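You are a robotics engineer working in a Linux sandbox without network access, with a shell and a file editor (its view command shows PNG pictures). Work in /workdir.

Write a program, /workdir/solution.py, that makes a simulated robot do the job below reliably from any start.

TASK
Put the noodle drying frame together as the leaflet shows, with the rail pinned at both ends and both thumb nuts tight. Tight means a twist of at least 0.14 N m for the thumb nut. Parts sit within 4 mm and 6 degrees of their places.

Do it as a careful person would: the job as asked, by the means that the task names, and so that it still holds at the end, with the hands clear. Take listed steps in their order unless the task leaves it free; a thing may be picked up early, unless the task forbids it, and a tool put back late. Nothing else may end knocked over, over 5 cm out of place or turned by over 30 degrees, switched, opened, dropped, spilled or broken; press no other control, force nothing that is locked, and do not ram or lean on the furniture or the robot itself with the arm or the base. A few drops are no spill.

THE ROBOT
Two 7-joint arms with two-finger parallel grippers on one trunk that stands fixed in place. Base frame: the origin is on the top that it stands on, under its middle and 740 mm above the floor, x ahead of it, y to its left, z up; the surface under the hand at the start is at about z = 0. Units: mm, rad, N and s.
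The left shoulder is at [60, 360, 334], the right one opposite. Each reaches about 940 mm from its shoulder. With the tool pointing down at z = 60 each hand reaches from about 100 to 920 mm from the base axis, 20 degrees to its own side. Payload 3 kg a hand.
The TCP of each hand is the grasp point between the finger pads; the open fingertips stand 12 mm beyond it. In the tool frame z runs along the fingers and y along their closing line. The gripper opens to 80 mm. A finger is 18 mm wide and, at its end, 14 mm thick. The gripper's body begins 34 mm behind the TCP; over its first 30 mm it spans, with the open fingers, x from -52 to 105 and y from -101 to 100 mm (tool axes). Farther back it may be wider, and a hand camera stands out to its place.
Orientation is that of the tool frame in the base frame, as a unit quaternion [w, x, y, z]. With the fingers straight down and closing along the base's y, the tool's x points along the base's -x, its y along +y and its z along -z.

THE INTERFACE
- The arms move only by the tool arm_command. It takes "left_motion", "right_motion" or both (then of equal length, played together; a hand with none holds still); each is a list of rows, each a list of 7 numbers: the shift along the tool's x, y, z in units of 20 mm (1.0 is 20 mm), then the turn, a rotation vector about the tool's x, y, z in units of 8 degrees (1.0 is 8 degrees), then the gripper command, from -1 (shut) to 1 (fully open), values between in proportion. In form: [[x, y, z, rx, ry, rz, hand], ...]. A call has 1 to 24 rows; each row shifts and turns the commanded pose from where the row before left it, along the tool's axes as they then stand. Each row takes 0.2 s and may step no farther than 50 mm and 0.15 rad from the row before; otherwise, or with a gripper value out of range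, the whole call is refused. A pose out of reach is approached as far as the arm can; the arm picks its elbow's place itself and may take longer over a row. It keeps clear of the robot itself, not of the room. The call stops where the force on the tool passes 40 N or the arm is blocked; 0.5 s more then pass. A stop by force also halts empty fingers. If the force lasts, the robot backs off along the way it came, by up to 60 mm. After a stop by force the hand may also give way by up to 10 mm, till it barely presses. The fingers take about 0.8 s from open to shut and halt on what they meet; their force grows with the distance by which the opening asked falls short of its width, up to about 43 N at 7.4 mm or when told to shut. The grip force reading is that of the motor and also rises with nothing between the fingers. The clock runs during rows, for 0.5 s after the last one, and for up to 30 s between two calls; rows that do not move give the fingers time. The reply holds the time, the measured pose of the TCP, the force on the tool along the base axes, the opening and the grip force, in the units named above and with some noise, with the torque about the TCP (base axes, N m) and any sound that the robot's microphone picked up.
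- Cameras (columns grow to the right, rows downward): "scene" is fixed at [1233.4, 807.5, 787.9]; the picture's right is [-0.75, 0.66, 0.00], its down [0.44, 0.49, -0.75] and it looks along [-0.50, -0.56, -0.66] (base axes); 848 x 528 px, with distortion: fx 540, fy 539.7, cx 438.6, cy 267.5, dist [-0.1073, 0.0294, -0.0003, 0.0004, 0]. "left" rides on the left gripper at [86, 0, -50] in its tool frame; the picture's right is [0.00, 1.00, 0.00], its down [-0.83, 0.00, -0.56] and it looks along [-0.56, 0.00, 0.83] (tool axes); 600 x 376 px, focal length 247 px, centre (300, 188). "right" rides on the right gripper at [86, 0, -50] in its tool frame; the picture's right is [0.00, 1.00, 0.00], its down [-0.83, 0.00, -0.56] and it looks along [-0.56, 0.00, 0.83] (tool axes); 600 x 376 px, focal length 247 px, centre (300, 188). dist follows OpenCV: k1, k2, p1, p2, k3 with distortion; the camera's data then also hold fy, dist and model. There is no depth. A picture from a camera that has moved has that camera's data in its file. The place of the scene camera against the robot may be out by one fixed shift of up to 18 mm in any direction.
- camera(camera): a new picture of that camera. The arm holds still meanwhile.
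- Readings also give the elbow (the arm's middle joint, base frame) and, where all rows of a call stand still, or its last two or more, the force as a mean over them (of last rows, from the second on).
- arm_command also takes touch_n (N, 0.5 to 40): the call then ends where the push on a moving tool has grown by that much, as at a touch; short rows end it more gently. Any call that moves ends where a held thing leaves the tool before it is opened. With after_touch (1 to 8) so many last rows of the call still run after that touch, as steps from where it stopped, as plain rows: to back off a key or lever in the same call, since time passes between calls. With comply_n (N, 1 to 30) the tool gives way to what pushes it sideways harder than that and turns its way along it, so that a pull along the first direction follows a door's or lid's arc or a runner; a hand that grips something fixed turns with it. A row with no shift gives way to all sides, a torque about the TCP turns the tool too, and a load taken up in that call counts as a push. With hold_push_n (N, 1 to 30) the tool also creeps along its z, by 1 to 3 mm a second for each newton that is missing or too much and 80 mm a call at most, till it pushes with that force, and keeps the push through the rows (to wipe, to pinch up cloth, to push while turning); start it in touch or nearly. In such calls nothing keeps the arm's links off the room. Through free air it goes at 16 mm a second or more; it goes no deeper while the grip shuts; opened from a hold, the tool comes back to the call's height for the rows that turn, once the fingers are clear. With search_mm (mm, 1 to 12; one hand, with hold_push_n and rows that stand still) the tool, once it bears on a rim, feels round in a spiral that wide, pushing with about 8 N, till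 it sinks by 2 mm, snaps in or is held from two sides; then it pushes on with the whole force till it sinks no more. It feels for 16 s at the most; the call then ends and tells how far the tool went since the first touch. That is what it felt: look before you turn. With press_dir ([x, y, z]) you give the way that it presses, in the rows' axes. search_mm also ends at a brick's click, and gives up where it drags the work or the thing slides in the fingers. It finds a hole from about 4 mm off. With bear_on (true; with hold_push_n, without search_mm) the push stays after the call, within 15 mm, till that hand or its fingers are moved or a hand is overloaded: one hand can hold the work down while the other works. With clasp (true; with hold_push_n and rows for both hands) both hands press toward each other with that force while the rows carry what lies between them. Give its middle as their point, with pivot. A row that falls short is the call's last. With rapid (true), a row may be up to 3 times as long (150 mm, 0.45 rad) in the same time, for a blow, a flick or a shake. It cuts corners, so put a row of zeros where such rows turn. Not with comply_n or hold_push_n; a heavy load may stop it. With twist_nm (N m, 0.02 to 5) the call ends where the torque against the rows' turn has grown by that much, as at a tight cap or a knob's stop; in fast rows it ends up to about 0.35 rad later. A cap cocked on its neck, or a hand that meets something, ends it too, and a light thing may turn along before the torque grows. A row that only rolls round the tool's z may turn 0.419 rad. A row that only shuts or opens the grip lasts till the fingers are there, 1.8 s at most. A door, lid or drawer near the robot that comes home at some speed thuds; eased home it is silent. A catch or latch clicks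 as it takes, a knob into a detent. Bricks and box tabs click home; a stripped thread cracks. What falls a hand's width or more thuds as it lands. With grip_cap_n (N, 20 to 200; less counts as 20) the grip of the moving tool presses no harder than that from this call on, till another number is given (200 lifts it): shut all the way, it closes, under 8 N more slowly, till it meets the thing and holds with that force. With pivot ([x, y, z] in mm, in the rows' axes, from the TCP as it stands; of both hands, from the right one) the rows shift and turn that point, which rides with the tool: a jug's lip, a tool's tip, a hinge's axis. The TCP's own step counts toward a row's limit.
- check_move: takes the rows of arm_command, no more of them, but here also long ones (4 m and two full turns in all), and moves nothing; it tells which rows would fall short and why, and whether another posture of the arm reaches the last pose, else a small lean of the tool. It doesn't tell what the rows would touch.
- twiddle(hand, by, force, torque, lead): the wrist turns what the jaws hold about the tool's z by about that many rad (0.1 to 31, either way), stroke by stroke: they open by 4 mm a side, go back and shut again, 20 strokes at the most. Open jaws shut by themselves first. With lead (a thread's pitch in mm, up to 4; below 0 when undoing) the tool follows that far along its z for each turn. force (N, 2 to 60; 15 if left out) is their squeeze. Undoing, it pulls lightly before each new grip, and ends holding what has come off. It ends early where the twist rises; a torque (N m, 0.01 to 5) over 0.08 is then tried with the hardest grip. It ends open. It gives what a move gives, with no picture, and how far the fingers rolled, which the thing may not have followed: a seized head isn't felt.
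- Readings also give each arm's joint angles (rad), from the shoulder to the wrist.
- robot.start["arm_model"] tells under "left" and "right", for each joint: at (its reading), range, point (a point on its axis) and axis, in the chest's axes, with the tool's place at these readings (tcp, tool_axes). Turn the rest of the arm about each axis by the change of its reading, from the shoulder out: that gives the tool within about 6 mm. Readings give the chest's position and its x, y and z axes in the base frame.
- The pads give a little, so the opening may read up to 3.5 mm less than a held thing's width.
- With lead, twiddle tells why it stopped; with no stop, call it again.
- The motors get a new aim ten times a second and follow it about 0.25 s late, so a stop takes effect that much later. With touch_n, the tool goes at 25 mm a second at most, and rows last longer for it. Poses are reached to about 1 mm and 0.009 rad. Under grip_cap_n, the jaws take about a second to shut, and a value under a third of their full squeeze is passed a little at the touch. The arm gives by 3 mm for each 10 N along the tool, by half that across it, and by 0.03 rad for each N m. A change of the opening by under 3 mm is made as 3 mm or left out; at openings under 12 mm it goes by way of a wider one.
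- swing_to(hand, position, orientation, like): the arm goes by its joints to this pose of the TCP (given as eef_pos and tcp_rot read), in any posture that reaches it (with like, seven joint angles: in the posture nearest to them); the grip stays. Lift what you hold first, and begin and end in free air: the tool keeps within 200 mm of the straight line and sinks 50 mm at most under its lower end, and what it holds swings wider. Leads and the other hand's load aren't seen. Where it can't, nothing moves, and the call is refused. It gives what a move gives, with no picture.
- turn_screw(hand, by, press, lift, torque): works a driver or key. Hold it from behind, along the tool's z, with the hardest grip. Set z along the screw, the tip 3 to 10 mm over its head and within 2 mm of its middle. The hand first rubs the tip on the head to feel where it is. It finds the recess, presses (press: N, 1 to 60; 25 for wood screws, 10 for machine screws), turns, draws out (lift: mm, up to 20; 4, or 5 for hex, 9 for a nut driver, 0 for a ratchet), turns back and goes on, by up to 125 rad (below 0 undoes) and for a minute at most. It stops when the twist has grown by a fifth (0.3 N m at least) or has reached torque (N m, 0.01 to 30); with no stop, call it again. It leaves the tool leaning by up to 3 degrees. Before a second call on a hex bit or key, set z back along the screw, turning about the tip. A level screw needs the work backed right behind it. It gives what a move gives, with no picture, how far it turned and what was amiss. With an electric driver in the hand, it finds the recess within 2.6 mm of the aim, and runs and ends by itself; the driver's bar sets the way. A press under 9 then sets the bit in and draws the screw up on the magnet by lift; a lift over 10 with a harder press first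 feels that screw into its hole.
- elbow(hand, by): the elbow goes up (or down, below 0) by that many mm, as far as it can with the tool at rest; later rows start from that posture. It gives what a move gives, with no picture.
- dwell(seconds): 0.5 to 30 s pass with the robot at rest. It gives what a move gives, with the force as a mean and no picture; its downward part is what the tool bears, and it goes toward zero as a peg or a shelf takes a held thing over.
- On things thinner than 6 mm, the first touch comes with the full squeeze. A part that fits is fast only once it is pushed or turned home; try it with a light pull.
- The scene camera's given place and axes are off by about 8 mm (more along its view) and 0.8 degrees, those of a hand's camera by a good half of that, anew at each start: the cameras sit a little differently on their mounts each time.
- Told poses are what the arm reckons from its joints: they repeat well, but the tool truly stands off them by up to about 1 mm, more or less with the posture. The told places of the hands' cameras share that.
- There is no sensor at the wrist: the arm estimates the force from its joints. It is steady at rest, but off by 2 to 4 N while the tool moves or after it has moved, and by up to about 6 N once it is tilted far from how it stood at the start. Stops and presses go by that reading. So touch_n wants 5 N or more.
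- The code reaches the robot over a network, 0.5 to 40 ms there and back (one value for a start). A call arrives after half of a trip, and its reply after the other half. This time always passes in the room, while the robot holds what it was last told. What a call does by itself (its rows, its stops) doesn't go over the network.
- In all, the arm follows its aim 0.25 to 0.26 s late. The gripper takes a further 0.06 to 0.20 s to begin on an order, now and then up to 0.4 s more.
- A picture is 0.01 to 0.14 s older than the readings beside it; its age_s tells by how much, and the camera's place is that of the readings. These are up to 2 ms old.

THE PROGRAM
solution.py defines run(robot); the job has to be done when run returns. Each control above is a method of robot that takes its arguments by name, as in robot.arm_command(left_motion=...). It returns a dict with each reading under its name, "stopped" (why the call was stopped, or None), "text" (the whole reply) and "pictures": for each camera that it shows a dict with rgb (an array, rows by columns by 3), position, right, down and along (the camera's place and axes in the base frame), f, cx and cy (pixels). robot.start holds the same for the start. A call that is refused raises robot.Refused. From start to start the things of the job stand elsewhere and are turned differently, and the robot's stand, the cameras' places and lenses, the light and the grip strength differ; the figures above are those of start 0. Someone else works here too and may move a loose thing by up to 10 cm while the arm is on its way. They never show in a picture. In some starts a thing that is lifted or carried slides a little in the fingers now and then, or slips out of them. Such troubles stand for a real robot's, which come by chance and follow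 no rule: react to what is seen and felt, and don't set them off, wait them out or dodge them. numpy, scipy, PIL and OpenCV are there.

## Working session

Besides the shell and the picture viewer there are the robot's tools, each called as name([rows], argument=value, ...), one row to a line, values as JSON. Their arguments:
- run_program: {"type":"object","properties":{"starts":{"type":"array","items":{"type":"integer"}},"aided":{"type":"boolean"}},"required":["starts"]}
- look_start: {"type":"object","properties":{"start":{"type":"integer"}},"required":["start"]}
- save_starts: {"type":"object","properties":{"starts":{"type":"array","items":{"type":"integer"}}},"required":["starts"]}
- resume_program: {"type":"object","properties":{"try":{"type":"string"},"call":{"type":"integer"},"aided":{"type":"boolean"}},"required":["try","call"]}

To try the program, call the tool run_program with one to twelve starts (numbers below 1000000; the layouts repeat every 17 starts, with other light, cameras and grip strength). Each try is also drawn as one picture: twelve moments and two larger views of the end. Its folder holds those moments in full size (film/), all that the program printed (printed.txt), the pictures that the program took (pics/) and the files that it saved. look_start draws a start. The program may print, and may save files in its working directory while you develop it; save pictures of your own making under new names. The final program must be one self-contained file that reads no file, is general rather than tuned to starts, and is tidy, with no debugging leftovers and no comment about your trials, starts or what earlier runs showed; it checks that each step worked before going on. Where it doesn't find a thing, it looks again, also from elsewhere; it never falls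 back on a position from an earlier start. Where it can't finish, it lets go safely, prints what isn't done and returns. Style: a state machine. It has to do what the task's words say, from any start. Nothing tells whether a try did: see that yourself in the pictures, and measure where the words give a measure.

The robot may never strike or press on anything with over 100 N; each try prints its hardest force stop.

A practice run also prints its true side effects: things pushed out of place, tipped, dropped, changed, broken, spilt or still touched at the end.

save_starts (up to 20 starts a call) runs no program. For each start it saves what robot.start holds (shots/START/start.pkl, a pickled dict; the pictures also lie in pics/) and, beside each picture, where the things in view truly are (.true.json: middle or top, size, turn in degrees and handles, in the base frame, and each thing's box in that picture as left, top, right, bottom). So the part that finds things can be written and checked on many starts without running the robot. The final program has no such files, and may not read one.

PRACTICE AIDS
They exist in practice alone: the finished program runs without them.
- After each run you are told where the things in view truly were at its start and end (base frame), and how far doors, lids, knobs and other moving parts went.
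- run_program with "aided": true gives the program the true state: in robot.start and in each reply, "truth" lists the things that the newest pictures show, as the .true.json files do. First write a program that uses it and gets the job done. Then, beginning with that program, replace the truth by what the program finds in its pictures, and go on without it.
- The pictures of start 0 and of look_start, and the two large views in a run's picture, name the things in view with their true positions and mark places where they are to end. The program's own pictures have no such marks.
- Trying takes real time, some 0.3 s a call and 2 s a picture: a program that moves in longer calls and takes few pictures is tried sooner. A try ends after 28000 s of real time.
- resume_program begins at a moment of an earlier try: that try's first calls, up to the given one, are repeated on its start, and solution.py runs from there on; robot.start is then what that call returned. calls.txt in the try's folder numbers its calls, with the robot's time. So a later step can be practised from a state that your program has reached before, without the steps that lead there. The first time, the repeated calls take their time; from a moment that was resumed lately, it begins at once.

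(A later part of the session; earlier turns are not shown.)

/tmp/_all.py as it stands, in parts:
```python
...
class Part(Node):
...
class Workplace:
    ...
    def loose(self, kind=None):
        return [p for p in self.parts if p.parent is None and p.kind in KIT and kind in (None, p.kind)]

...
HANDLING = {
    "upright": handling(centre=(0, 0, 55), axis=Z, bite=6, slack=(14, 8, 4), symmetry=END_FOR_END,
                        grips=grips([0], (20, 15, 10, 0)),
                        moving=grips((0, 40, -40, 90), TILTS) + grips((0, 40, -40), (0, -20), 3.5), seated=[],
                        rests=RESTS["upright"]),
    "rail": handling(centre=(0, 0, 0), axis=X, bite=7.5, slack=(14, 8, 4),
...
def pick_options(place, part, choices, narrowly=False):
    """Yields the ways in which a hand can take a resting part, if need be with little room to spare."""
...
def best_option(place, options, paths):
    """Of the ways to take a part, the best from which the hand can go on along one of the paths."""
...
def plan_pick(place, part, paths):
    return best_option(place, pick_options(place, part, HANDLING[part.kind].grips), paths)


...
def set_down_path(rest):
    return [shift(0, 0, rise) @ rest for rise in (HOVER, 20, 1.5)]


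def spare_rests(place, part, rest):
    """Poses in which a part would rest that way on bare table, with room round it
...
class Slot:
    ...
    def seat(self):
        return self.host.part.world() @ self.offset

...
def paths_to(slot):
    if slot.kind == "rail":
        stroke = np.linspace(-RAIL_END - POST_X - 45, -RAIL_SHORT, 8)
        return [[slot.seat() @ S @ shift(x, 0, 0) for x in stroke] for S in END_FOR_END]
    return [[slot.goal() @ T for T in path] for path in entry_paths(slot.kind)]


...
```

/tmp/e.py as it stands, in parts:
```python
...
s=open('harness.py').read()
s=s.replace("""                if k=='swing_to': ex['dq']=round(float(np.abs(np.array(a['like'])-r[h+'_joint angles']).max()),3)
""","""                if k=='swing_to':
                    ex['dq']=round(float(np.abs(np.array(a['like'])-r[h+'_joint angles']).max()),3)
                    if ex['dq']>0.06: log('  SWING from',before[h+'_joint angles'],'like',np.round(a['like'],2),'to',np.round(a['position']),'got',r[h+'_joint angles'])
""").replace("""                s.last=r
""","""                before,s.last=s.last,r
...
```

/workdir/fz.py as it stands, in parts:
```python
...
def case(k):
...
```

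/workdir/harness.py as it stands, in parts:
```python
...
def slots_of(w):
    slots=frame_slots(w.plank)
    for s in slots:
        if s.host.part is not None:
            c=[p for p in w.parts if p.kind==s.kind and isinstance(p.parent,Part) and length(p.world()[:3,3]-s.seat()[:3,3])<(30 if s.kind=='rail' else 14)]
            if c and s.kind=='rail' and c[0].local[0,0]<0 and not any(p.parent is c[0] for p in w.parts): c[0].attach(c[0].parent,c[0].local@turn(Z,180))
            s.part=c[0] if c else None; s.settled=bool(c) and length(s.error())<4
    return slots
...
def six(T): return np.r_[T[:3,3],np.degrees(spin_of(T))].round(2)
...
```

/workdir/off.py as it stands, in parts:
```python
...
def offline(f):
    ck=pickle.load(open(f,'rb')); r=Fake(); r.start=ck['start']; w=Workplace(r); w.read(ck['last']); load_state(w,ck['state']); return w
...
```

```bash
cd /workdir; cat src/g_cell.py; for r in 164 165 166 170; do echo == $r; grep -E "PLAN|DROP|SEEK|GONE|TROUBLE" runs/048_start$r/log.txt | cut -c1-200 | tail -14; done
```

```text
# ----------------------------------------------------------------------------
# The workplace: what stands where, looking at it and moving among it
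# ----------------------------------------------------------------------------

KIT = {"block": 1, "upright": 2, "rail": 1, "arm": 2, "rod": 6, "pin": 2, "nut": 2}
REACH = ((-60, 980), (-850, 1000))   # the part of the table that is searched
HOVER = 45.0                         # height over a thing at which the hand stands by
RETREAT = 40.0                       # how far the hand draws back from a thing
TABLE = Boxes.spanning(((-900, 1600), both(1600), (-200, 0)))
BEHIND = Boxes.spanning(((-900, 120), both(190), (0, 1100)), ((-900, -60), both(1600), (0, 220)))


def slab(height):
    """Stands for all things on the table up to a height, till they are found."""
    return Boxes.spanning(((170, 1600), both(1600), (0, height)))


def bare_table(views, parts=()):
    """Which points of a fine grid over the table are bare but for the parts, and the table's extent."""
    points = ground(REACH, 4)
    bare = np.any([sample(colour_map(view, "table"), view.project(points)) > 0.5 for view in views], axis=0)
    bare = cv2.medianBlur(bare.astype(np.uint8), 3)
    for box in (box for part in parts for box in corners(part.shape.hull.grown(10).moved(part.local))):
        cv2.fillConvexPoly(bare, cv2.convexHull(((box - points[0, 0])[:, :2] / 4).astype(np.int32)), 1)
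    _, labels, sizes, _ = cv2.connectedComponentsWithStats(cv2.morphologyEx(bare, cv2.MORPH_OPEN, np.ones((5, 5))))
    if len(sizes) < 2:
        raise Trouble("the table is not in view")
    top = points[labels == 1 + sizes[1:, cv2.CC_STAT_AREA].argmax(), :2]
    return bare > 0, np.percentile(top, (0.5, 99.5), axis=0).T


def slanted(azimuth, slant):
    """A direction that is slanted from straight down toward an azimuth."""
    return carry(tool_turn(azimuth, slant), Z)


class Workplace:
    def __init__(self, robot):
        self.robot = robot
        self.hands = {name: Hand(robot, name, self.read) for name in HANDS}
        self.scene_camera, self.table_colours = None, {}
        self.parts, self.plank = [], None
        self.moved = []                     # the parts that have been put down elsewhere
        self.last_seen = None               # where a thing was that has gone missing
        self.missed = []                    # the same for all such things so far
        self.unseen = slab(270)
        self.felt = Boxes()                 # where the fingers have met something unknown
        self.bare_table = self.table_top = None

    def read(self, reply):
        for hand in self.hands.values():
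            hand.read(reply)

    def other(self, hand):
        return next(h for h in self.hands.values() if h is not hand)

    def tools(self):
        return {name: Node(hand.pose) for name, hand in self.hands.items()}

    def loose(self, kind=None):
        return [p for p in self.parts if p.parent is None and p.kind in KIT and kind in (None, p.kind)]

    def built(self):
        return [p for p in self.parts if isinstance(p.parent, Part)]

    def site(self):
        """The room that the finished frame takes up."""
        return Boxes.spanning((both(RAIL_END), both(108), (0, 236))).moved(self.plank.local)

    def fallen_on_plank(self):
        top = Boxes.spanning((both(148), both(58), (PLANK_TOP, PLANK_TOP + 40))).moved(self.plank.local)
        return [p for p in self.loose() if p.kind != "block" and p.shape.solid.moved(p.local).gaps(top).min() < -2]

    def missing(self, kind):
        return KIT[kind] - sum(p.kind == kind for p in self.parts)

    # -- moving about

    def obstacles(self, ignoring=()):
        """Everything that stands still: the table, the back of the robot and what is not held.
        A rod that lies in its notches counts as being in their middle, and may be brushed."""
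        standing = [p.shape.hull.moved(p.parent.world() @ p.anchor).grown(-1.5) if p.kind == "rod" and p.parent
                    else p.shape.hull.moved(p.world())
                    for p in self.parts if p not in ignoring and not isinstance(p.parent, str)]
        return Boxes.joined([TABLE, BEHIND, self.unseen, self.felt] + standing)

    def obstacles_for(self, hand):
        other = self.other(hand)
        return Boxes.joined([self.obstacles(), other.bulk().grown(8), other.arm.base])

    def travel(self, hand, joints, target):
        """Takes an arm through free air to a posture; what it holds is kept over the table."""
        hand.parked = False
        over = self.table_top + (70, -70) if hand.load else None
        for _ in range(8):
            path = hand.arm.path(hand.joints, joints, hand.hand_bulk(), self.obstacles_for(hand), over)
            if path is None:
                break
            if hand.follow(path, target):
                return
        raise NoRoom(f"no clear way for the {hand.name} arm")

    def go_to_best(self, hand, targets, costs, margin=20):
        """Takes the tool to the cheapest of the poses that leave it this much room, and opens empty fingers."""
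        targets, obstacles = np.array(targets), self.obstacles_for(hand)
        room = hand.arm.hand_bulk(OPEN, hand.load_bulk()).moved(targets).gaps(obstacles, margin + 15).min(1)
        costs = np.where(room >= margin, np.array(costs) + (margin + 15 - room) / 30, np.inf)
        order = [k for k in np.argsort(costs) if np.isfinite(costs[k])]
        for first in range(0, len(order), 48):
            batch = order[first:first + 48]
            strain, joints = hand.arm.postures(targets[batch, None], obstacles, hand.joints, 8)
            best = np.argmin(strain + costs[batch])
            if np.isfinite(strain[best]):
                self.travel(hand, joints[best, 0], targets[batch[best]])
                if not hand.load:
                    hand.open()
                return
        raise NoRoom(f"no room for the {hand.name} hand")

    def back_off(self, hand):
        """Draws a hand back or up, whichever gives it more room, if it needs any."""
        targets = np.array([hand.aim, hand.aim @ shift(0, 0, -RETREAT), shift(0, 0, RETREAT) @ hand.aim])
        room = hand.hand_bulk().moved(targets).gaps(self.obstacles_for(hand), 60).min(1)
        hand.glide(targets[room.argmax()], step=12, touch_n=20, rest=1)

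    def park(self, hand):
        if not hand.parked:
            targets = [shift(330, hand.side * 720, 380) @ tool_turn(yaw, 0) for yaw in range(0, 360, 45)]
            self.go_to_best(hand, targets, np.zeros(len(targets)))
            hand.parked = True

    # -- looking

    def picture(self, camera):
        picture = self.robot.camera(camera=camera)["pictures"][camera]
        mount, bulk = Node(self.scene_camera), []
        for name, hand in self.hands.items():
            if name == camera:
                hand.pose, mount = camera_pose(picture) @ inverse(hand.told_mount), hand.mount
            else:
                bulk += [hand.arm.link_bulk(hand.joints).grown(-6), hand.arm.palm.moved(hand.pose), hand.arm.base]
            bulk.append(fingers(hand.gap).grown(1.5).moved(hand.pose))
        view = View(picture, mount, self.tools(), Boxes.joined(bulk))
        colour = table_colour(view)
        if colour is not None:
            self.table_colours[camera] = colour
        view.table_colour = self.table_colours.get(camera, next(iter(self.table_colours.values()), np.zeros(3)))
        return view

    def aim_camera(self, hand, point, directions, distance, cost=lambda tool: 0.0):
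        """Has a hand's camera look at a point along one of the directions."""
        targets = [shift(point) @ aligned(-Z, direction) @ turn(Z, roll) @ DOWN @ shift(0, 0, -distance)
                   @ inverse(hand.mount.local) for direction in directions for roll in range(0, 360, 30)]
        self.go_to_best(hand, targets, [cost(tool) for tool in targets])

    def view_of(self, hand, *aim):
        self.aim_camera(hand, *aim)
        return self.picture(hand.name)

    def view_from_above(self, hand, point, distance):
        directions = [-Z] + [slanted(azimuth, slant) for slant in (20, 40) for azimuth in range(0, 360, 45)]
        return self.view_of(hand, point, directions, distance,
                            lambda tool: angle_between((tool @ hand.mount.local)[:3, 2], -Z) / 10)

    def close_views(self):
        """Pictures from the hands that are at the work."""
        return [self.picture(name) for name, hand in self.hands.items() if not hand.parked]

    def watch(self, hand, points, tools, along, slants=(50, 70), distance=210):
        """Has the other hand look at points, as nearly along a line as it can
        while it keeps clear of these poses of the hand."""
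        watcher, middle = self.other(hand), points.mean(0)
        screens = Boxes.joined([hand.bulk()] + [p.shape.solid.moved(p.world()) for p in self.built()])

        def cost(tool):
            eye = (tool @ watcher.mount.local)[:3, 3]
            return 8 * screens.hide(points, eye).mean() + 3 * (1 - abs(unit(eye - middle) @ along))

        self.unseen = Boxes.joined([hand.hand_bulk().moved(tool) for tool in tools])
        with contextlib.suppress(NoRoom):
            self.aim_camera(watcher, middle, [slanted(azimuth, slant) for azimuth in range(0, 360, 20)
                                              for slant in slants], distance, cost)
        self.unseen = Boxes()

    def overview(self, attempt):
        """Pictures of the whole table from high up, from other places at each attempt."""
        for hand in self.hands.values():
            hand.glide(shift(0, 0, max(0, 380 - hand.pose[2, 3])) @ hand.pose, step=45)
        for hand in self.hands.values():
            self.park(hand)
        views = [self.picture("scene")]
        middle = (bare_table(views)[1][0, 1] - 295) * X + carry(turn(Z, 140 * attempt), 70 * X) * (attempt > 0)
        for hand in self.hands.values():
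            self.park(self.other(hand))
            views += [self.view_from_above(hand, middle + hand.side * y * Y, 430) for y in (170, 500)]
        return views

    def views_round(self, point):
        """Three close pictures of a point from each hand, with the hand turned differently."""
        views, directions = [], [slanted(azimuth, 28) for azimuth in range(0, 360, 45)]
        for hand in reversed(self.hands.values()):
            self.park(self.other(hand))
            turns = [hand.pose]
            for _ in range(3):
                views.append(self.view_of(hand, point, directions, 270,
                                          lambda tool: sum(max(0, 80 - apart(tool, t)[1]) for t in turns) / 15))
                turns.append(hand.pose)
        return views

    def survey(self, attempt):
        """Looks the table over, corrects the cameras and finds the things."""
        self.parts, self.unseen = [], slab(270)
        self.scene_camera = camera_pose(self.robot.start["pictures"]["scene"])
        for hand in self.hands.values():
            hand.mount.local = hand.told_mount
        wide = self.overview(attempt)
        leaflet = find_leaflet(wide)
        planks = [p for view in wide[1:] for p in find("plank", [view], [], REACH, 1, RESTS["plank"], ROUGH)]
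        if not (leaflet and planks):
            raise Trouble("the plank and the leaflet are not both in view")
        plank = Part("plank", levelled(max(planks, key=lambda p: p.score).local))
        self.parts, self.unseen = [leaflet], slab(60)
        views = wide + self.views_round(plank.local[:3, 3])
        agreeing = calibrate(views, plank, [leaflet])
        if wide[0] not in agreeing or any(sum(v.mount is h.mount for v in agreeing) < 3 for h in self.hands.values()):
            raise Trouble("the cameras do not agree about the plank")
        fit(views, [leaflet], {leaflet: FLAT}, [plank], (10, 6, 3, 1.5))
        self.parts, self.plank = [leaflet, plank], plank
        for kind in KIT:
            self.parts += find(kind, wide, self.parts, REACH, KIT[kind], RESTS[kind][:2 if kind == "pin" else 1])
        things = self.parts[1:]
        result = fit(views, things, {**dict.fromkeys(things, FLAT), **camera_leeway(views)}, self.parts)
        print('SURVEY',len(agreeing),shares(result),len(things),file=LOG)
        if result.share(plank) < 0.85:
            raise Trouble("the plank has not stayed where it was")
        self.bare_table, self.table_top = bare_table(wide, [p for p in self.loose() if p.kind != "rod"])
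        self.scene_camera, self.unseen = wide[0].mount.local, Boxes()

    def still_there(self, views, part):
        """Whether a loose thing lies where it did; close views follow it if it has crept."""
        close, before = [view for view in views if view.mount.parent], part.local
        if part.kind == "rail" and rolled_over(close, part, self.parts):
            return False
        if colour_fit(close, part, self.parts)[1] < 0.45:
            colour, shown = colour_fit(views, part, self.parts)
            return shown < 0.6 or colour > 0.15
        if merit(views, part, self.parts, (2, 2, 0.3, 0.1, 0.1, 1.5)) > 0.5:
            part.local = before
            return True
        part.local = before
        search(views, part, self.parts, (7, 7, 0, 0, 0, 3))
        print('LOOSE',part.kind,six(before),six(part.local),file=LOG)
        return merit(views, part, self.parts, FLAT) > CONVINCING

    def check_loose(self, views, near=None):
        """Forgets the loose things that the views show to be gone, and tells which they are.
        A thing that has twice been missed and found again in the same place is there."""
        gone = [part for part in self.loose() if (near is None or length((part.local[:3, 3] - near)[:2]) < 330)
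                and sum(length(part.local[:3, 3] - spot) < 10 for spot in self.missed) < 2
                and not self.still_there(views, part)]
        self.missed += [part.local[:3, 3] for part in gone]
        for part in gone:
            print('GONE',part.kind,six(part.local),file=LOG)
            self.forget(part)
        return gone

    def forget(self, part):
        self.last_seen = part.world(self.tools())[:3, 3]
        self.parts.remove(part)

    def seek(self):
        """Looks for the missing things, from over where one was last seen and then from elsewhere."""
        spots = [(750, 170), (600, -170), (600, 500), (600, -500), (350, 500), (350, -500), (750, -100)]
        if self.last_seen is not None:
            x, y, _ = self.last_seen
            spots = [(x, y), (x - 130, y - 130), (x - 130, y + 130)] + spots
        self.unseen = slab(60)
        for x, y in spots:
            hand, views = self.hands["left" if y > 0 else "right"], []
            for aside in both(60):
                with contextlib.suppress(NoRoom):
                    self.park(self.other(hand))
                    views.append(self.view_from_above(hand, (min(x, 800), y + aside, 0), 330))
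            views.append(self.picture("scene"))
            self.check_loose(views)
            for kind in filter(self.missing, KIT):
                self.parts += find(kind, views, self.parts, REACH, self.missing(kind))
            print('SEEK',x,y,[(p.kind,six(p.local).tolist(),round(p.score,2)) for p in self.parts[-2:] if hasattr(p,'score')],list(filter(self.missing, KIT)),file=LOG)
            if not any(self.missing(kind) for kind in KIT if kind != "block"):
                break
        self.unseen, self.last_seen = Boxes(), None
== 164
DROP upright [678.7 303.1  72.5]
TROUBLE the upright has slipped out of the fingers
SEEK 722.8894481792502 291.0005443296638 [('pin', [738.34, -88.82, 19.14, -0.0, 179.49, -3.85], 0.79), ('upright', [732.85, 300.79, 8.0, -126.0, 2.78, 126.0], 0.93)] []
PLAN upright left 30.21 [732.85 300.79   8.  ] [ -8.85   0.    55.   147.45  -0.   103.24] False cpu 573.1
TROUBLE the hand met something over the upright
GONE upright [ 744.46  304.67    8.28 -124.42    6.03  124.45]
SEEK 744.4572695175891 304.665646296217 [('pin', [738.34, -88.82, 19.14, -0.0, 179.49, -3.85], 0.79), ('upright', [686.1, 325.59, 7.99, -125.19, 4.47, 125.2], 0.93)] []
PLAN rail left 1.59 [749.21 100.07   9.99] [  -0.     -0.      6.87    0.   -160.     -0.03] [444. 518.  10.] cpu 729.3
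DROP rail [666.7 279.  101.4]
TROUBLE the rail has slipped out of the fingers
SEEK 658.3250162153522 270.29352103040816 [('upright', [686.1, 325.59, 7.99, -125.19, 4.47, 125.2], 0.93), ('rail', [666.43, 279.66, 33.49, 165.95, 58.1, -2.62], 0.89)] []
PLAN rail left 0.4 [666.43 279.66  33.49] [ -0.36   0.4   -6.83 -26.55  -5.2  177.45] [444. 518.  10.] cpu 888.2
DROP rail [443.7 518.6  61.9]
TROUBLE the rail has slipped out of the fingers
== 165
SEEK 743.270757149539 85.07412851409785 [('upright', [-115.9, 0.01, 27.96, -0.02, 0.23, -0.45], 0.9), ('rail', [756.43, 73.11, 20.74, 116.1, 134.49, -6.06], 0.92)] []
PLAN rail right 0.86 [756.43  73.11  20.74] [-140.53   -0.19   -7.16   45.34    2.28  173.79] False cpu 172.3
PLAN pin left 0.71 [857.65 271.86  29.01] [ -2.91   7.99  17.79 108.61 -76.05  62.71] False cpu 198.0
DROP pin [848.7 199.3 143.2]
TROUBLE the pin has slipped out of the fingers
SEEK 862.631863001495 182.81973569223257 [('rail', [0.26, 0.81, 97.98, 0.03, -0.05, 0.04], 0.92), ('pin', [754.52, 110.86, 20.0, -0.0, -180.0, 0.0], 0.88)] []
PLAN pin left 30.11 [778.09 227.54  29.  ] [  0.     8.5   17.79  90.73 -90.73  52.38] False cpu 216.4
PLAN pin left 1.26 [754.52 110.86  20.  ] [  0.    -0.     1.65  10.47  18.13 -59.37] [696. 410.  20.] cpu 362.2
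TROUBLE no pin can be taken to its place
TROUBLE no pin can be taken to its place
TROUBLE no pin can be taken to its place
TROUBLE no pin can be taken to its place
TROUBLE no pin can be taken to its place
TROUBLE no pin can be taken to its place
== 166
DROP upright [713.7 353.1 107. ]
TROUBLE the upright has slipped out of the fingers
SEEK 771.6866725762061 359.0784063212208 [('pin', [886.87, 242.22, 9.0, -124.36, 6.17, 124.36], 0.9), ('upright', [783.52, 348.11, 8.01, 117.89, 18.06, -117.89], 0.96)] []
PLAN upright left 1.42 [540.1 349.9   8. ] [ -8.85   0.    55.   103.24  -0.   147.45] [673. 446.   8.] cpu 255.3
DROP upright [618.5 445.7  62.3]
TROUBLE the upright has slipped out of the fingers
SEEK 684.0241849184595 436.38890913569355 [('upright', [783.52, 348.11, 8.01, 117.89, 18.06, -117.89], 0.96), ('upright', [675.93, 443.18, 8.0, -127.13, 0.34, 127.13], 0.94)] []
PLAN upright left 30.42 [675.93 443.18   8.  ] [ -8.85   0.    55.   147.45  -0.   103.24] False cpu 287.4
DROP upright [620.2 442.4  72.6]
TROUBLE the upright has slipped out of the fingers
SEEK 663.8243190197772 434.1494106033412 [('upright', [783.52, 348.11, 8.01, 117.89, 18.06, -117.89], 0.96), ('upright', [673.65, 442.1, 8.0, -127.11, 0.38, 127.11], 0.94)] []
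PLAN upright left 30.41 [673.65 442.1    8.  ] [ -8.85   0.    55.   147.45  -0.   103.24] False cpu 317.3
DROP upright [630.2 438.1  83.3]
TROUBLE the upright has slipped out of the fingers
== 170
PLAN rail right 0.53 [ 605.23 -180.38   32.54] [-139.98    0.02   -7.18  -38.65    0.26 -175.76] False cpu 233.7
PLAN pin left 1.0 [833.66 271.85  29.  ] [ -2.91   7.99  17.79 108.61 -76.05  62.71] False cpu 252.8
PLAN pin right 0.83 [480. -58.  29.] [  1.48   8.37  17.79  81.33 -96.92  46.96] False cpu 255.7
PLAN arm left 0.54 [655.92 549.55   0.01] [ -0.     0.    15.   127.28 127.28  -0.01] False cpu 261.5
DROP arm [695.5 349.4 210.4]
TROUBLE the arm has slipped out of the fingers
SEEK 701.6488129745297 335.02138649701624 [('rail', [0.02, 0.34, 97.9, 0.16, -0.05, 0.16], 0.92), ('arm', [678.89, 292.12, 13.99, 75.1, 65.34, -75.1], 0.98)] []
PLAN arm left 30.12 [668.63 644.24   0.  ] [  0.     0.    15.   127.28 127.28  -0.  ] False cpu 281.0
TROUBLE no arm can be taken to its place
TROUBLE no arm can be taken to its place
TROUBLE no arm can be taken to its place
TROUBLE no arm can be taken to its place
TROUBLE no arm can be taken to its place
TROUBLE no arm can be taken to its place
```

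```bash
cd /workdir; pkill -f fz.py; cat off.py t4_.py; ls runs/048_start165/*.pkl runs/048_start170/*.pkl; sed -n 1,120p src/b_shapes.py | grep -n -A14 "^RESTS" ; grep -n -A14 "^RESTS" src/*.py | head -40
```

```text
from dev import *
import time
_cwd=os.getcwd(); os.chdir('/tmp'); CK=None; exec(open('/workdir/harness.py').read()); os.chdir(_cwd); LOG=sys.stdout
class Fake: pass
def offline(f):
    ck=pickle.load(open(f,'rb')); r=Fake(); r.start=ck['start']; w=Workplace(r); w.read(ck['last']); load_state(w,ck['state']); return w
def why(hand,route,opening,obst):
    route=np.array(route); g=hand.arm.hand_bulk(opening).moved(route).gaps(obst,8)
    c,q=hand.arm.postures(route[None],obst,None,30); c2,q2=hand.arm.postures(route[None],Boxes(),None,30)
    return 'gaps',g.min(1).round(1),'box',g.argmin(1),'cost',c.round(2),'free',c2.round(2)
from t3_ import *
def solve(w,n=5):
    for k in range(n):
        slots=slots_of(w); empty=[s for s in slots if not s.part]; t=time.time()
        try: plan,slot=plan_step(w,[s for s in empty if s.kind==empty[0].kind])
        except Trouble as e: print('   TROUBLE',e); return False
        print('   ',plan.part.kind,plan.hand.name,round(plan.cost,1),plan.part.local[:3,3].round(),'fill' if slot else ('shove' if plan.grip is None else 'relay',six(plan.rest).round()),round(time.time()-t),flush=True)
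        if slot: return True
        plan.part.local=plan.rest; w.moved.append(plan.part)
if __name__=='__main__':
  for d,ck,ns,kind in (('151','s03',(48,49,50),'upright'),('154','s02',(51,52,53),'upright'),('160','s05',(121,122,123),'upright'),('152','s01',(22,23,24),'nut')):
    V,P=views('047_start'+d,*ns); w=offline(f'runs/047_start{d}/ck_{ck}.pkl')
    if d=='160': w.parts=[p for p in w.parts if p.kind!='upright']
    w.parts+=find(kind,V,w.parts,REACH,w.missing(kind)); print(d,[p.kind for p in w.fallen_on_plank()])
    if kind=='nut':
        plan=plan_move(w,[w.parts[-1]]); print(plan and (plan.hand.name,plan.cost,six(plan.grip)))
    else: solve(w)
runs/048_start165/ck_00.pkl
runs/048_start165/ck_01.pkl
runs/048_start165/ck_02.pkl
runs/048_start165/ck_03.pkl
runs/048_start165/ck_04.pkl
runs/048_start165/ck_s01.pkl
runs/048_start165/ck_s02.pkl
runs/048_start165/ck_s03.pkl
runs/048_start165/ck_s04.pkl
runs/048_start165/v001s.pkl
runs/048_start165/v002l.pkl
runs/048_start165/v003l.pkl
runs/048_start165/v004r.pkl
runs/048_start165/v005r.pkl
runs/048_start165/v006r.pkl
runs/048_start165/v007r.pkl
runs/048_start165/v008r.pkl
runs/048_start165/v009l.pkl
runs/048_start165/v010l.pkl
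runs/048_start165/v011l.pkl
runs/048_start165/v012l.pkl
runs/048_start165/v013s.pkl
runs/048_start165/v014l.pkl
runs/048_start165/v015l.pkl
runs/048_start165/v016s.pkl
runs/048_start165/v017l.pkl
runs/048_start165/v018l.pkl
runs/048_start165/v019s.pkl
runs/048_start165/v020l.pkl
runs/048_start165/v021s.pkl
runs/048_start165/v022l.pkl
runs/048_start165/v023l.pkl
runs/048_start165/v024l.pkl
runs/048_start165/v025s.pkl
runs/048_start165/v026l.pkl
runs/048_start165/v027l.pkl
runs/048_start165/v028s.pkl
runs/048_start165/v029l.pkl
runs/048_start165/v030s.pkl
runs/048_start165/v031l.pkl
runs/048_start165/v032l.pkl
runs/048_start165/v033s.pkl
runs/048_start165/v034l.pkl
runs/048_start165/v035s.pkl
runs/048_start165/v036l.pkl
runs/048_start165/v037l.pkl
runs/048_start165/v038l.pkl
runs/048_start165/v039s.pkl
runs/048_start165/v040l.pkl
runs/048_start165/v041s.pkl
runs/048_start165/v042l.pkl
runs/048_start165/v043l.pkl
runs/048_start165/v044l.pkl
runs/048_start165/v045r.pkl
runs/048_start165/v046l.pkl
runs/048_start165/v047r.pkl
runs/048_start165/v048s.pkl
runs/048_start165/v049r.pkl
runs/048_start165/v050s.pkl
runs/048_start165/v051r.pkl
runs/048_start165/v052r.pkl
runs/048_start165/v053r.pkl
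runs/048_start165/v054s.pkl
runs/048_start165/v055l.pkl
runs/048_start165/v056l.pkl
runs/048_start165/v057s.pkl
runs/048_start165/v058r.pkl
runs/048_start165/v059s.pkl
runs/048_start165/v060r.pkl
runs/048_start165/v061l.pkl
runs/048_start165/v062r.pkl
runs/048_start165/v063s.pkl
runs/048_start165/v064l.pkl
runs/048_start165/v065r.pkl
runs/048_start165/v066s.pkl
runs/048_start165/v067l.pkl
runs/048_start165/v068r.pkl
runs/048_start165/v069s.pkl
runs/048_start165/v070l.pkl
runs/048_start165/v071r.pkl
runs/048_start165/v072s.pkl
runs/048_start165/v073l.pkl
runs/048_start165/v074r.pkl
runs/048_start165/v075s.pkl
runs/048_start165/v076l.pkl
runs/048_start165/v077r.pkl
runs/048_start165/v078s.pkl
runs/048_start165/v079l.pkl
runs/048_start165/v080r.pkl
runs/048_start165/v081s.pkl
runs/048_start165/v082l.pkl
runs/048_start165/v083r.pkl
runs/048_start165/v084s.pkl
runs/048_start165/v085l.pkl
runs/048_start165/v086r.pkl
runs/048_start165/v087s.pkl
runs/048_start165/v088l.pkl
runs/048_start165/v089r.pkl
runs/048_start165/v090s.pkl
runs/048_start165/v091l.pkl
runs/048_start165/v092r.pkl
runs/048_start165/v093s.pkl
runs/048_start165/v094l.pkl
runs/048_start165/v095r.pkl
runs/048_start165/v096s.pkl
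runs/048_start165/v097r.pkl
runs/048_start165/v098s.pkl
runs/048_start165/v099r.pkl
runs/048_start165/v100s.pkl
runs/048_start165/v101l.pkl
runs/048_start165/v102s.pkl
runs/048_start165/v103l.pkl
runs/048_start165/v104l.pkl
runs/048_start165/v105l.pkl
runs/048_start165/v106s.pkl
runs/048_start165/v107l.pkl
runs/048_start165/v108l.pkl
runs/048_start165/v109s.pkl
runs/048_start165/v110l.pkl
runs/048_start165/v111s.pkl
runs/048_start165/v112l.pkl
runs/048_start165/v113l.pkl
runs/048_start165/v114r.pkl
runs/048_start165/v115l.pkl
runs/048_start165/v116r.pkl
runs/048_start165/v117s.pkl
runs/048_start165/v118l.pkl
runs/048_start165/v119s.pkl
runs/048_start165/v120l.pkl
runs/048_start165/v121l.pkl
runs/048_start165/v122s.pkl
runs/048_start165/v123l.pkl
runs/048_start165/v124l.pkl
runs/048_start165/v125s.pkl
runs/048_start165/v126l.pkl
runs/048_start165/v127l.pkl
runs/048_start165/v128s.pkl
runs/048_start165/v129l.pkl
runs/048_start165/v130l.pkl
runs/048_start165/v131s.pkl
runs/048_start165/v132l.pkl
runs/048_start165/v133l.pkl
runs/048_start165/v134s.pkl
runs/048_start165/v135l.pkl
runs/048_start165/v136l.pkl
runs/048_start165/v137s.pkl
runs/048_start170/ck_00.pkl
runs/048_start170/ck_01.pkl
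runs/048_start170/ck_02.pkl
runs/048_start170/ck_03.pkl
runs/048_start170/ck_04.pkl
runs/048_start170/ck_05.pkl
runs/048_start170/ck_06.pkl
runs/048_start170/ck_s01.pkl
runs/048_start170/ck_s02.pkl
runs/048_start170/ck_s03.pkl
runs/048_start170/ck_s04.pkl
runs/048_start170/ck_s05.pkl
runs/048_start170/v001s.pkl
runs/048_start170/v002l.pkl
runs/048_start170/v003l.pkl
runs/048_start170/v004r.pkl
runs/048_start170/v005r.pkl
runs/048_start170/v006r.pkl
runs/048_start170/v007r.pkl
runs/048_start170/v008r.pkl
runs/048_start170/v009l.pkl
runs/048_start170/v010l.pkl
runs/048_start170/v011l.pkl
runs/048_start170/v012l.pkl
runs/048_start170/v013s.pkl
runs/048_start170/v014l.pkl
runs/048_start170/v015l.pkl
runs/048_start170/v016s.pkl
runs/048_start170/v017l.pkl
runs/048_start170/v018s.pkl
runs/048_start170/v019l.pkl
runs/048_start170/v020l.pkl
runs/048_start170/v021s.pkl
runs/048_start170/v022r.pkl
runs/048_start170/v023s.pkl
runs/048_start170/v024r.pkl
runs/048_start170/v025r.pkl
runs/048_start170/v026s.pkl
runs/048_start170/v027l.pkl
runs/048_start170/v028l.pkl
runs/048_start170/v029s.pkl
runs/048_start170/v030r.pkl
runs/048_start170/v031s.pkl
runs/048_start170/v032r.pkl
runs/048_start170/v033r.pkl
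runs/048_start170/v034s.pkl
runs/048_start170/v035l.pkl
runs/048_start170/v036s.pkl
runs/048_start170/v037l.pkl
runs/048_start170/v038l.pkl
runs/048_start170/v039s.pkl
runs/048_start170/v040l.pkl
runs/048_start170/v041l.pkl
runs/048_start170/v042s.pkl
runs/048_start170/v043l.pkl
runs/048_start170/v044s.pkl
runs/048_start170/v045l.pkl
runs/048_start170/v046l.pkl
runs/048_start170/v047s.pkl
runs/048_start170/v048l.pkl
runs/048_start170/v049s.pkl
runs/048_start170/v050l.pkl
runs/048_start170/v051l.pkl
runs/048_start170/v052l.pkl
runs/048_start170/v053r.pkl
runs/048_start170/v054l.pkl
runs/048_start170/v055r.pkl
runs/048_start170/v056s.pkl
runs/048_start170/v057l.pkl
runs/048_start170/v058s.pkl
runs/048_start170/v059l.pkl
runs/048_start170/v060l.pkl
runs/048_start170/v061s.pkl
runs/048_start170/v062l.pkl
runs/048_start170/v063l.pkl
runs/048_start170/v064s.pkl
runs/048_start170/v065l.pkl
runs/048_start170/v066s.pkl
runs/048_start170/v067l.pkl
runs/048_start170/v068l.pkl
runs/048_start170/v069l.pkl
runs/048_start170/v070s.pkl
runs/048_start170/v071r.pkl
runs/048_start170/v072s.pkl
runs/048_start170/v073r.pkl
runs/048_start170/v074r.pkl
runs/048_start170/v075r.pkl
runs/048_start170/v076s.pkl
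runs/048_start170/v077r.pkl
runs/048_start170/v078r.pkl
runs/048_start170/v079s.pkl
runs/048_start170/v080r.pkl
runs/048_start170/v081s.pkl
runs/048_start170/v082r.pkl
runs/048_start170/v083l.pkl
runs/048_start170/v084r.pkl
runs/048_start170/v085s.pkl
runs/048_start170/v086l.pkl
runs/048_start170/v087r.pkl
runs/048_start170/v088s.pkl
runs/048_start170/v089l.pkl
runs/048_start170/v090r.pkl
runs/048_start170/v091s.pkl
runs/048_start170/v092l.pkl
runs/048_start170/v093r.pkl
runs/048_start170/v094s.pkl
runs/048_start170/v095l.pkl
runs/048_start170/v096r.pkl
runs/048_start170/v097s.pkl
runs/048_start170/v098l.pkl
runs/048_start170/v099r.pkl
runs/048_start170/v100s.pkl
runs/048_start170/v101l.pkl
runs/048_start170/v102r.pkl
runs/048_start170/v103s.pkl
runs/048_start170/v104l.pkl
runs/048_start170/v105r.pkl
runs/048_start170/v106s.pkl
runs/048_start170/v107l.pkl
runs/048_start170/v108r.pkl
runs/048_start170/v109s.pkl
runs/048_start170/v110l.pkl
runs/048_start170/v111r.pkl
runs/048_start170/v112s.pkl
runs/048_start170/v113r.pkl
runs/048_start170/v114s.pkl
runs/048_start170/v115r.pkl
runs/048_start170/v116s.pkl
runs/048_start170/v117l.pkl
runs/048_start170/v118s.pkl
runs/048_start170/v119l.pkl
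runs/048_start170/v120l.pkl
runs/048_start170/v121r.pkl
runs/048_start170/v122l.pkl
runs/048_start170/v123r.pkl
runs/048_start170/v124s.pkl
runs/048_start170/v125r.pkl
runs/048_start170/v126s.pkl
runs/048_start170/v127r.pkl
runs/048_start170/v128l.pkl
runs/048_start170/v129r.pkl
runs/048_start170/v130l.pkl
runs/048_start170/v131r.pkl
runs/048_start170/v132s.pkl
runs/048_start170/v133l.pkl
runs/048_start170/v134s.pkl
runs/048_start170/v135l.pkl
runs/048_start170/v136l.pkl
runs/048_start170/v137l.pkl
runs/048_start170/v138s.pkl
runs/048_start170/v139l.pkl
runs/048_start170/v140l.pkl
runs/048_start170/v141s.pkl
runs/048_start170/v142l.pkl
runs/048_start170/v143s.pkl
runs/048_start170/v144l.pkl
runs/048_start170/v145l.pkl
runs/048_start170/v146l.pkl
runs/048_start170/v147s.pkl
runs/048_start170/v148l.pkl
runs/048_start170/v149l.pkl
runs/048_start170/v150s.pkl
runs/048_start170/v151l.pkl
runs/048_start170/v152l.pkl
runs/048_start170/v153s.pkl
runs/048_start170/v154l.pkl
runs/048_start170/v155l.pkl
runs/048_start170/v156s.pkl
runs/048_start170/v157l.pkl
runs/048_start170/v158l.pkl
runs/048_start170/v159s.pkl
runs/048_start170/v160l.pkl
runs/048_start170/v161l.pkl
runs/048_start170/v162s.pkl
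src/d_finding.py:18:RESTS = {
src/d_finding.py-19-    "plank": [pose()],
src/d_finding.py-20-    "upright": [shift(0, 0, 8) @ turn(Y, 90) @ shift(0, 0, -85), shift(0, 0, 23) @ turn(X, 90) @ shift(0, 0, -85)],
src/d_finding.py-21-    "rail": [shift(0, 0, 10), shift(0, 0, 10) @ turn(X, 90)],
src/d_finding.py-22-    "arm": [pose(), shift(0, 0, 14) @ turn(Y, 90) @ shift(0, 0, -11), shift(0, 0, ARM_TOP) @ turn(Y, 180)],
src/d_finding.py-23-    "pin": [shift(0, 0, SHANK + 1), shift(0, 0, 9) @ turn(Y, 90), shift(0, 0, 20) @ turn(Y, 180)],
src/d_finding.py-24-    "nut": [pose(), shift(0, 0, 12.4) @ turn(Y, 90) @ shift(0, 0, -8), shift(0, 0, NUT_TOP) @ turn(Y, 180)],
src/d_finding.py-25-    "rod": [shift(0, 0, 16), shift(0, 0, ROD_RADIUS), shift(0, 0, PLANK_TOP + SHOULDER + ARM_TOP + 2)],
src/d_finding.py-26-    "block": [pose()],
src/d_finding.py-27-}
src/d_finding.py-28-SUPPORTS = {"plank": (PLANK_TOP, 190), "block": (30.0, 55)}     # height and radius of tops that things can fall on
src/d_finding.py-29-LONG = {"upright": Z, "rail": X, "arm": Y, "rod": X}
src/d_finding.py-30-FLAT = (8, 8, 0.06, 0.03, 0.03, 4)     # leeway of a thing that lies on the table
src/d_finding.py-31-ROUGH = (10, 10, 10, 0.8, 0.8, 4)      # the same, as an uncorrected camera sees it
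src/d_finding.py-32-ASKEW = (5, 5, 5, 6, 6, 4)             # leeway of a thing that has fallen on others
```

```bash
cd /workdir; cat src/e_arm.py
```

```text
# ----------------------------------------------------------------------------
# The arms: kinematics, bulk and paths
# ----------------------------------------------------------------------------

DOWN = pose(np.diag([-1.0, 1.0, -1.0]))
OPEN = 80.0


def fingers(opening):
    g = opening / 2
    return Boxes.spanning(*[(both(x), (side * (g + y0), side * (g + y1)), z) for side in both(1)
                            for x, y0, y1, z in ((9, 0, 14, (-6, 12)), (10, 6, 20, (-16, -6)),
                                                 (10.5, 11, 26, (-36, -16)))])


def palm(hand):
    """The hand without its fingers."""
    knob = (-48, 48 if hand == "left" else -48, -130)
    return Boxes.joined([
        Boxes.spanning((both(20), both(102), (-120, -34)), rounded=6),
        Boxes.spanning(((-52, -28), both(16), (-82, -45))),
        Boxes([shift(87, 0, -66) @ turn(Y, -34)], [(14, 14, 14)]),
        Boxes.capsule((20, 0, -92), (80, 0, -72), 7),
        Boxes.spanning((both(44), both(44), (-185, -95)), rounded=28),
        Boxes.capsule((0, 0, -134), knob, 26)])


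class Arm:
    """An arm whose links and palm are padded by the room that they are to be given."""

    LEVERS = np.array([800, 800, 500, 600, 330, 330, 200.0])

    def __init__(self, start, hand, link_room=8.0, palm_room=3.0):
        model = start["arm_model"][hand]
        chest = pose(np.array(start["chest axes"], float).T, start["chest position"])
        self.hand = hand
        self.rest = np.array(model["at"], float)
        self.low, self.high = np.array(model["range"], float).T
        self.points = carry(chest, model["point"])
        self.axes = unit(np.array(model["axis"], float) @ chest[:3, :3].T)
        self.crosses = np.array([np.cross(np.eye(3), a) for a in self.axes])
        self.tool = chest @ pose(Rotation.from_matrix(np.array(model["tool_axes"]).T).as_matrix(), model["tcp"])
        self.palm = palm(hand).grown(palm_room)
        self.links = self.link_capsules(link_room)
        self.base = Boxes.capsule(self.points[0], self.points[0] * (1, 1, 0), 100)
        self.random = np.random.default_rng(0)

    def link_capsules(self, room):
        """(joint, capsules) of the links, as they stand at the model's own readings."""
        shoulder, _, upper, elbow, wrist, _, flange = self.points
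        up, forward = unit(upper - shoulder), -self.axes[4] * np.sign(self.axes[4] @ (elbow - wrist))
        tool_z = self.tool[:3, 2]
        out = unit(flange - wrist - tool_z * ((flange - wrist) @ tool_z))
        mirror = -1 if self.hand == "left" else 1
        side = mirror * np.cross(out, tool_z)
        hinge = mirror * np.cross(unit(elbow - upper), -up)
        head = wrist + 88 * out
        layout = [(1, shoulder, upper - 90 * up, 64),
                  (2, upper - 90 * up, elbow + 45 * hinge, 62), (2, elbow - 60 * hinge, elbow + 60 * hinge, 58),
                  (3, elbow - 45 * hinge, wrist - 290 * forward, 60),
                  (4, wrist - 290 * forward, wrist - 200 * forward + 10 * side, 57),
                  (4, wrist - 190 * forward + 40 * side, wrist - 90 * forward + 85 * side, 44),
                  (4, wrist - 90 * forward + 85 * side, wrist + 85 * side, 46),
                  (4, wrist - 5 * side, wrist + 80 * side, 54),
                  (5, wrist, head - 10 * tool_z, 52), (5, head + 10 * tool_z, head - 38 * tool_z, 48)]
        return [(joint, Boxes.capsule(a, b, radius + room)) for joint, a, b, radius in layout]

    def motions(self, q):
        """How each link has moved from the model's posture: (..., 7, 4, 4)."""
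        angle = (np.asarray(q, float) - self.rest)[..., None, None]
        R = np.eye(3) + np.sin(angle) * self.crosses + (1 - np.cos(angle)) * (self.crosses @ self.crosses)
        G = np.zeros(R.shape[:-2] + (4, 4))
        G[..., :3, :3], G[..., 3, 3] = R, 1
        G[..., :3, 3] = self.points - (R @ self.points[..., None])[..., 0]
        for j in range(1, 7):
            G[..., j, :, :] = G[..., j - 1, :, :] @ G[..., j, :, :]
        return G

    def forward(self, q):
        return self.motions(q)[..., 6, :, :] @ self.tool

    def jacobian(self, q):
        """The tool's poses and Jacobians, with lengths in units of 300 mm."""
        G = self.motions(q)
        T = G[:, 6] @ self.tool
        axes = (G[..., :3, :3] @ self.axes[..., None])[..., 0]
        points = (G[..., :3, :3] @ self.points[..., None])[..., 0] + G[..., :3, 3]
        J = np.concatenate([np.cross(axes, T[:, None, :3, 3] - points) / 300, axes], axis=2)
        return T, J.transpose(0, 2, 1)

    def solve(self, targets, q, rounds):
        """Joint angles for the target poses, found from q, and which of them were reached."""
        q, busy = q.copy(), np.arange(len(q))
        for _ in range(rounds):
            T, J = self.jacobian(q[busy])
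            turned = Rotation.from_matrix(targets[busy, :3, :3] @ T[:, :3, :3].transpose(0, 2, 1))
            error = np.hstack([(targets[busy, :3, 3] - T[:, :3, 3]) / 300, turned.as_rotvec()])
            size = np.linalg.norm(error, axis=1)
            far = size > 1e-3
            busy, J, error, size = busy[far], J[far], error[far], size[far, None, None]
            if not len(busy):
                break
            damped = J @ J.transpose(0, 2, 1) + np.eye(6) * (1e-4 + 0.05 * np.minimum(size, 1))
            step = (J.transpose(0, 2, 1) @ np.linalg.solve(damped, error[..., None]))[..., 0]
            step /= np.maximum(np.abs(step).max(1, keepdims=True) / 0.5, 1)
            q[busy] = np.clip(q[busy] + step, self.low + 0.05, self.high - 0.05)
        reached = np.ones(len(q), bool)
        reached[busy] = False
        return q, reached

    def seeds(self, targets, count):
        way = targets[:, :2, 3] - self.points[0, :2]
        bearing = np.arctan2(way[:, 1], way[:, 0]) * self.axes[0, 2]
        q = np.tile([0, 0.5, 0, 1.8, 0, 0.8, 0], (len(targets), count, 1))
        swivel = self.random.uniform(-1, 1, count)
        q[..., 0], q[..., 2] = bearing[:, None] - 0.8 * swivel, swivel
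        q[..., 4] = self.random.permutation(np.linspace(-2.2, 2.2, count))
        q[..., 6] = self.random.permutation(np.linspace(self.low[6] + 0.6, self.high[6] - 0.6, count))
        return q

    def link_bulk(self, q):
        G = self.motions(q)
        return Boxes.joined([boxes.moved(G[..., joint, :, :]) for joint, boxes in self.links])

    def hand_bulk(self, opening, load=Boxes()):
        return Boxes.joined([self.palm, fingers(opening), load])

    def bulk(self, q, hand_bulk):
        return Boxes.joined([self.link_bulk(q), hand_bulk.moved(self.forward(q))])

    def strain(self, q):
        """How awkward postures are: near a joint's limit, stretched out or near singular."""
        room = np.minimum(q - self.low, self.high - q)
        J = self.jacobian(q)[1]
        agility = np.sqrt(np.maximum(np.linalg.eigvalsh(J @ J.transpose(0, 2, 1))[:, 0], 0))
        cost = (12 * (np.maximum(0.55 - room, 0) ** 2).sum(1) + 4 * np.maximum(1.1 - q[:, 3], 0) ** 2
                + 0.25 * q[:, 2] ** 2 + 0.05 * q[:, 4] ** 2 + 40 * np.maximum(0.25 - agility, 0) ** 2)
        return np.where((room.min(1) < 0.15) | (q[:, 3] < 0.68) | (agility < 0.05), np.inf, cost)

    def postures(self, routes, obstacles, near=None, tries=14):
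        """For routes (n, waypoints, 4, 4) of the tool: the cost of the best way to
        follow each (inf if there is none) and its joint angles at the waypoints.
        Where the links only just fail to keep clear, more postures are tried."""
        count, steps = routes.shape[:2]
        seeds = self.seeds(routes[:, 0], tries)
        if near is not None:
            seeds[:, 0] = near
        owner = np.repeat(np.arange(count), tries)
        q, cost = np.zeros((len(owner), steps, 7)), np.zeros(len(owner))
        alive, last = np.arange(len(owner)), seeds.reshape(-1, 7)
        for k in range(steps):
            if not len(alive):
                break
            found, reached = self.solve(routes[owner[alive], k], last, 15 if k else 35)
            if k:
                reached &= np.abs(found - last).max(1) < 0.9
            alive, last = alive[reached], found[reached]
            if len(alive):
                cost[alive] = np.maximum(cost[alive], self.strain(last))
                fine = np.isfinite(cost[alive])
                alive, last = alive[fine], last[fine]
                q[alive, k] = last
        total = np.full(len(owner), np.inf)
        if len(alive):
            gap = self.link_bulk(q[alive]).gaps(obstacles, 35).min((1, 2))
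            total[alive] = np.where(gap > 0, cost[alive] + (1 - gap / 35) ** 2 * 1.5, np.inf)
            if near is not None:
                total[alive] += 0.04 * ((q[alive, 0] - near) ** 2).sum(1)
        best = total.reshape(count, tries).argmin(1) + np.arange(count) * tries
        costs, joints = total[best], q[best]
        if len(alive) and -15 < gap.max() <= 0 and tries < 50:
            close = np.unique(owner[alive][gap > -15])
            costs[close], joints[close] = self.postures(routes[close], obstacles, near, 80)
        return costs, joints

    def path(self, start, goal, hand_bulk, obstacles, over=None, margin=16.0):
        """Joint waypoints from start to goal that keep clear of the obstacles, or None.
        If it easily can, the tool stays over the area ((x0, x1), (y0, y1))."""
        levers = self.LEVERS + np.linalg.norm(hand_bulk.poses[:, :3, 3], axis=1).max() * (np.arange(7) > 3) * 0.5

        def gaps(q):
            bulk = self.bulk(q, hand_bulk)
            gap = bulk.gaps(obstacles, margin)
            own = len(self.links)
            gap[:, own:] = np.minimum(gap[:, own:], hand_bulk.moved(self.forward(q)).gaps(self.base, margin))
            return gap

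        ends = gaps(np.array([start, goal]))
        places = self.forward(np.array([start, goal]))[:, :3, 3]

        def free(a, b, area=None):
            q = np.linspace(a, b, int(length((b - a) * levers) / 14) + 2)
            if area is not None:
                track, bounds = self.forward(q)[:, :2, 3], np.vstack([places[:, :2], np.transpose(area)])
                if (track < bounds.min(0) - 10).any() or (track > bounds.max(0) + 10).any():
                    return False
            need = np.minimum(margin, np.minimum(*[
                gap + 0.08 * np.maximum(np.linalg.norm((q - end) * levers, axis=1, keepdims=True) - 10, 0)
                for gap, end in zip(ends, (start, goal))])) - 0.5
            return all((gaps(q[k::4]) >= need[k::4]).all() for k in range(min(4, len(q))))

        def via(share, level, straight):
            """The posture so far along the way, at least this high, and over the straight line if asked."""
            q = start + share * (goal - start)
            T = self.forward(q)
            rise = max(level - T[2, 3], 0)
            spot = np.r_[(places[0] + share * (places[1] - places[0]))[:2], level] if straight else T[:3, 3] + rise * Z
            found, reached = self.solve(pose(T[:3, :3], spot)[None], q[None], 25)
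            return found[0] if reached[0] else q + (0, -rise / 700, 0, 0, 0, 0, 0)

        def shortened(points, area=None):
            result, k = [points[0]], 0
            while k < len(points) - 1:
                k = next(j for j in range(len(points) - 1, k, -1) if j == k + 1 or free(points[k], points[j], area))
                result.append(points[k])
            return result

        top = places[:, 2].max()
        for area in [None] if over is None else [over, None]:
            if free(start, goal, area):
                return [start, goal]
            for level in (top, *(h for h in (120, 200, 280, 360, 440) if h > top + 20)):
                shares = (0, 0.5, 1) if area is None else (0, 0.25, 0.5, 0.75, 1)
                points = [start, *(via(share, level, area is not None) for share in shares), goal]
                if all(free(*leg, area) for leg in zip(points, points[1:])):
                    return shortened(points, area)
        trees = [[start]], [[goal]]
        for k in range(400):
            aim = np.clip(start + (goal - start) * self.random.random() + self.random.normal(0, 0.6, 7),
                          self.low + 0.2, self.high - 0.2)
            grown, other = trees[k % 2], trees[1 - k % 2]
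            branch = min(grown, key=lambda b: length((b[-1] - aim) * levers))
            step = aim - branch[-1]
            aim = branch[-1] + step * min(1, self.random.uniform(60, 400) / length(step * levers))
            if free(branch[-1], aim):
                grown.append(branch + [aim])
                meeting = min(other, key=lambda b: length((b[-1] - aim) * levers))
                if free(aim, meeting[-1]):
                    points = grown[-1] + meeting[::-1]
                    return shortened(points[::-1] if k % 2 else points)
        return None
```

```bash
cd /workdir; cat > t5_.py <<'E'
from fz import *
def explain(w,part):
    slots=slots_of(w); empty=[s for s in slots if not s.part]; due=[s for s in empty if s.kind==part.kind]
    print(' part',six(part.local).round(),'plank',six(w.plank.local).round(),'table',w.table_top.round().tolist(),'slots',[s.seat()[:3,3].round().tolist() for s in due])
    ch=HANDLING[part.kind].moving
    opts=list(pick_options(w,part,ch)); print(' options',len(opts),[(o.hand.name,round(o.cost,1)) for o in opts][:8],'narrow',len(list(pick_options(w,part,ch,narrowly=True))))
    future=copy.copy(w); others=[p for p in w.parts if p is not part]
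    for k,way in enumerate(HANDLING[part.kind].rests):
        rests=spare_rests(w,part,way); put=on=both_=0
        for rest in rests[:40]:
            a=bool(opts and best_option(w,opts,[set_down_path(rest)]))
            future.parts=others+[Part(part.kind,rest)]
            b=bool(plan_pick(future,future.parts[-1],paths_to(due[0])))
            put+=a; on+=b; both_+=a and b
        print(' way',k,'rests',len(rests),'put',put,'onward',on,'both',both_,flush=True)
if __name__=='__main__':
    if sys.argv[2]=='ck':
        w=offline(sys.argv[3]); part=w.loose(sys.argv[4])[0]
        explain(w,part)
    else:
        for k in sys.argv[2:]:
            w,part,text=case(int(k)); print(text); explain(w,part)
E
(python3 t5_.py 0 ck runs/048_start165/ck_s04.pkl pin > /tmp/a.txt 2>&1; python3 t5_.py 0 ck runs/048_start170/ck_06.pkl arm >> /tmp/a.txt 2>&1 ) & timeout 500 python3 t5_.py 0 2050 2145 2032; wait; cat /tmp/a.txt
```

```text
2050 046_start146 pin st4 xy[872. 324.] plank[  39. -233.] on0 axis0.0
 part [872. 324.   9.  85.  58. -85.] plank [642. 274.  -0.  -0.   0.  93.] table [[172.0, 896.0], [-450.0, 942.0]] slots [[635.0, 410.0, 106.0]]
 options 0 [] narrow 0
 way 0 rests 60 put 0 onward 37 both 0
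 way 1 rests 60 put 0 onward 31 both 0
 way 2 rests 60 put 0 onward 0 both 0
2145 046_start146 pin st4 xy[789. 357.] plank[  76. -151.] on0 axis0.0
 part [789. 357.   9.  38.  84. -38.] plank [642. 274.  -0.  -0.   0.  93.] table [[172.0, 896.0], [-450.0, 942.0]] slots [[635.0, 410.0, 106.0]]
 options 0 [] narrow 0
 way 0 rests 60 put 0 onward 37 both 0
 way 1 rests 60 put 0 onward 32 both 0
 way 2 rests 60 put 0 onward 0 both 0
2032 046_start138 pin st4 xy[885. 146.] plank[  22. -238.] on0 axis0.0
 part [885. 146.   9. -67.  71.  67.] plank [646. 156.   0.  -0.  -0.  82.] table [[168.0, 908.0], [-546.0, 818.0]] slots [[628.0, 23.0, 106.0]]
 options 0 [] narrow 0
 way 0 rests 60 put 0 onward 40 both 0
 way 1 rests 60 put 0 onward 25 both 0
 way 2 rests 60 put 0 onward 0 both 0
 part [778. 228.  29.  -0.  -0.   0.] plank [576. 166.  -0.  -0.   0.  78.] table [[168.0, 908.0], [-554.0, 854.0]] slots [[547.0, 35.0, 106.0], [604.0, 297.0, 106.0]]
 options 11 [('left', np.float64(0.1)), ('left', np.float64(0.3)), ('left', np.float64(0.7)), ('left', np.float64(1.0)), ('left', np.float64(1.2)), ('left', np.float64(1.8)), ('left', np.float64(1.8)), ('left', np.float64(2.2))] narrow 11
 way 0 rests 60 put 33 onward 40 both 33
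 way 1 rests 60 put 32 onward 35 both 32
 way 2 rests 60 put 0 onward 0 both 0
 part [679. 292.  14.  75.  65. -75.] plank [641. 121.  -0.  -0.   0.  84.] table [[172.0, 900.0], [-598.0, 798.0]] slots [[629.0, 6.0, 198.0]]
 options 0 [] narrow 0
 way 0 rests 60 put 0 onward 40 both 0
 way 1 rests 60 put 0 onward 17 both 0
 way 2 rests 60 put 0 onward 0 both 0
 way 3 rests 60 put 0 onward 0 both 0
```

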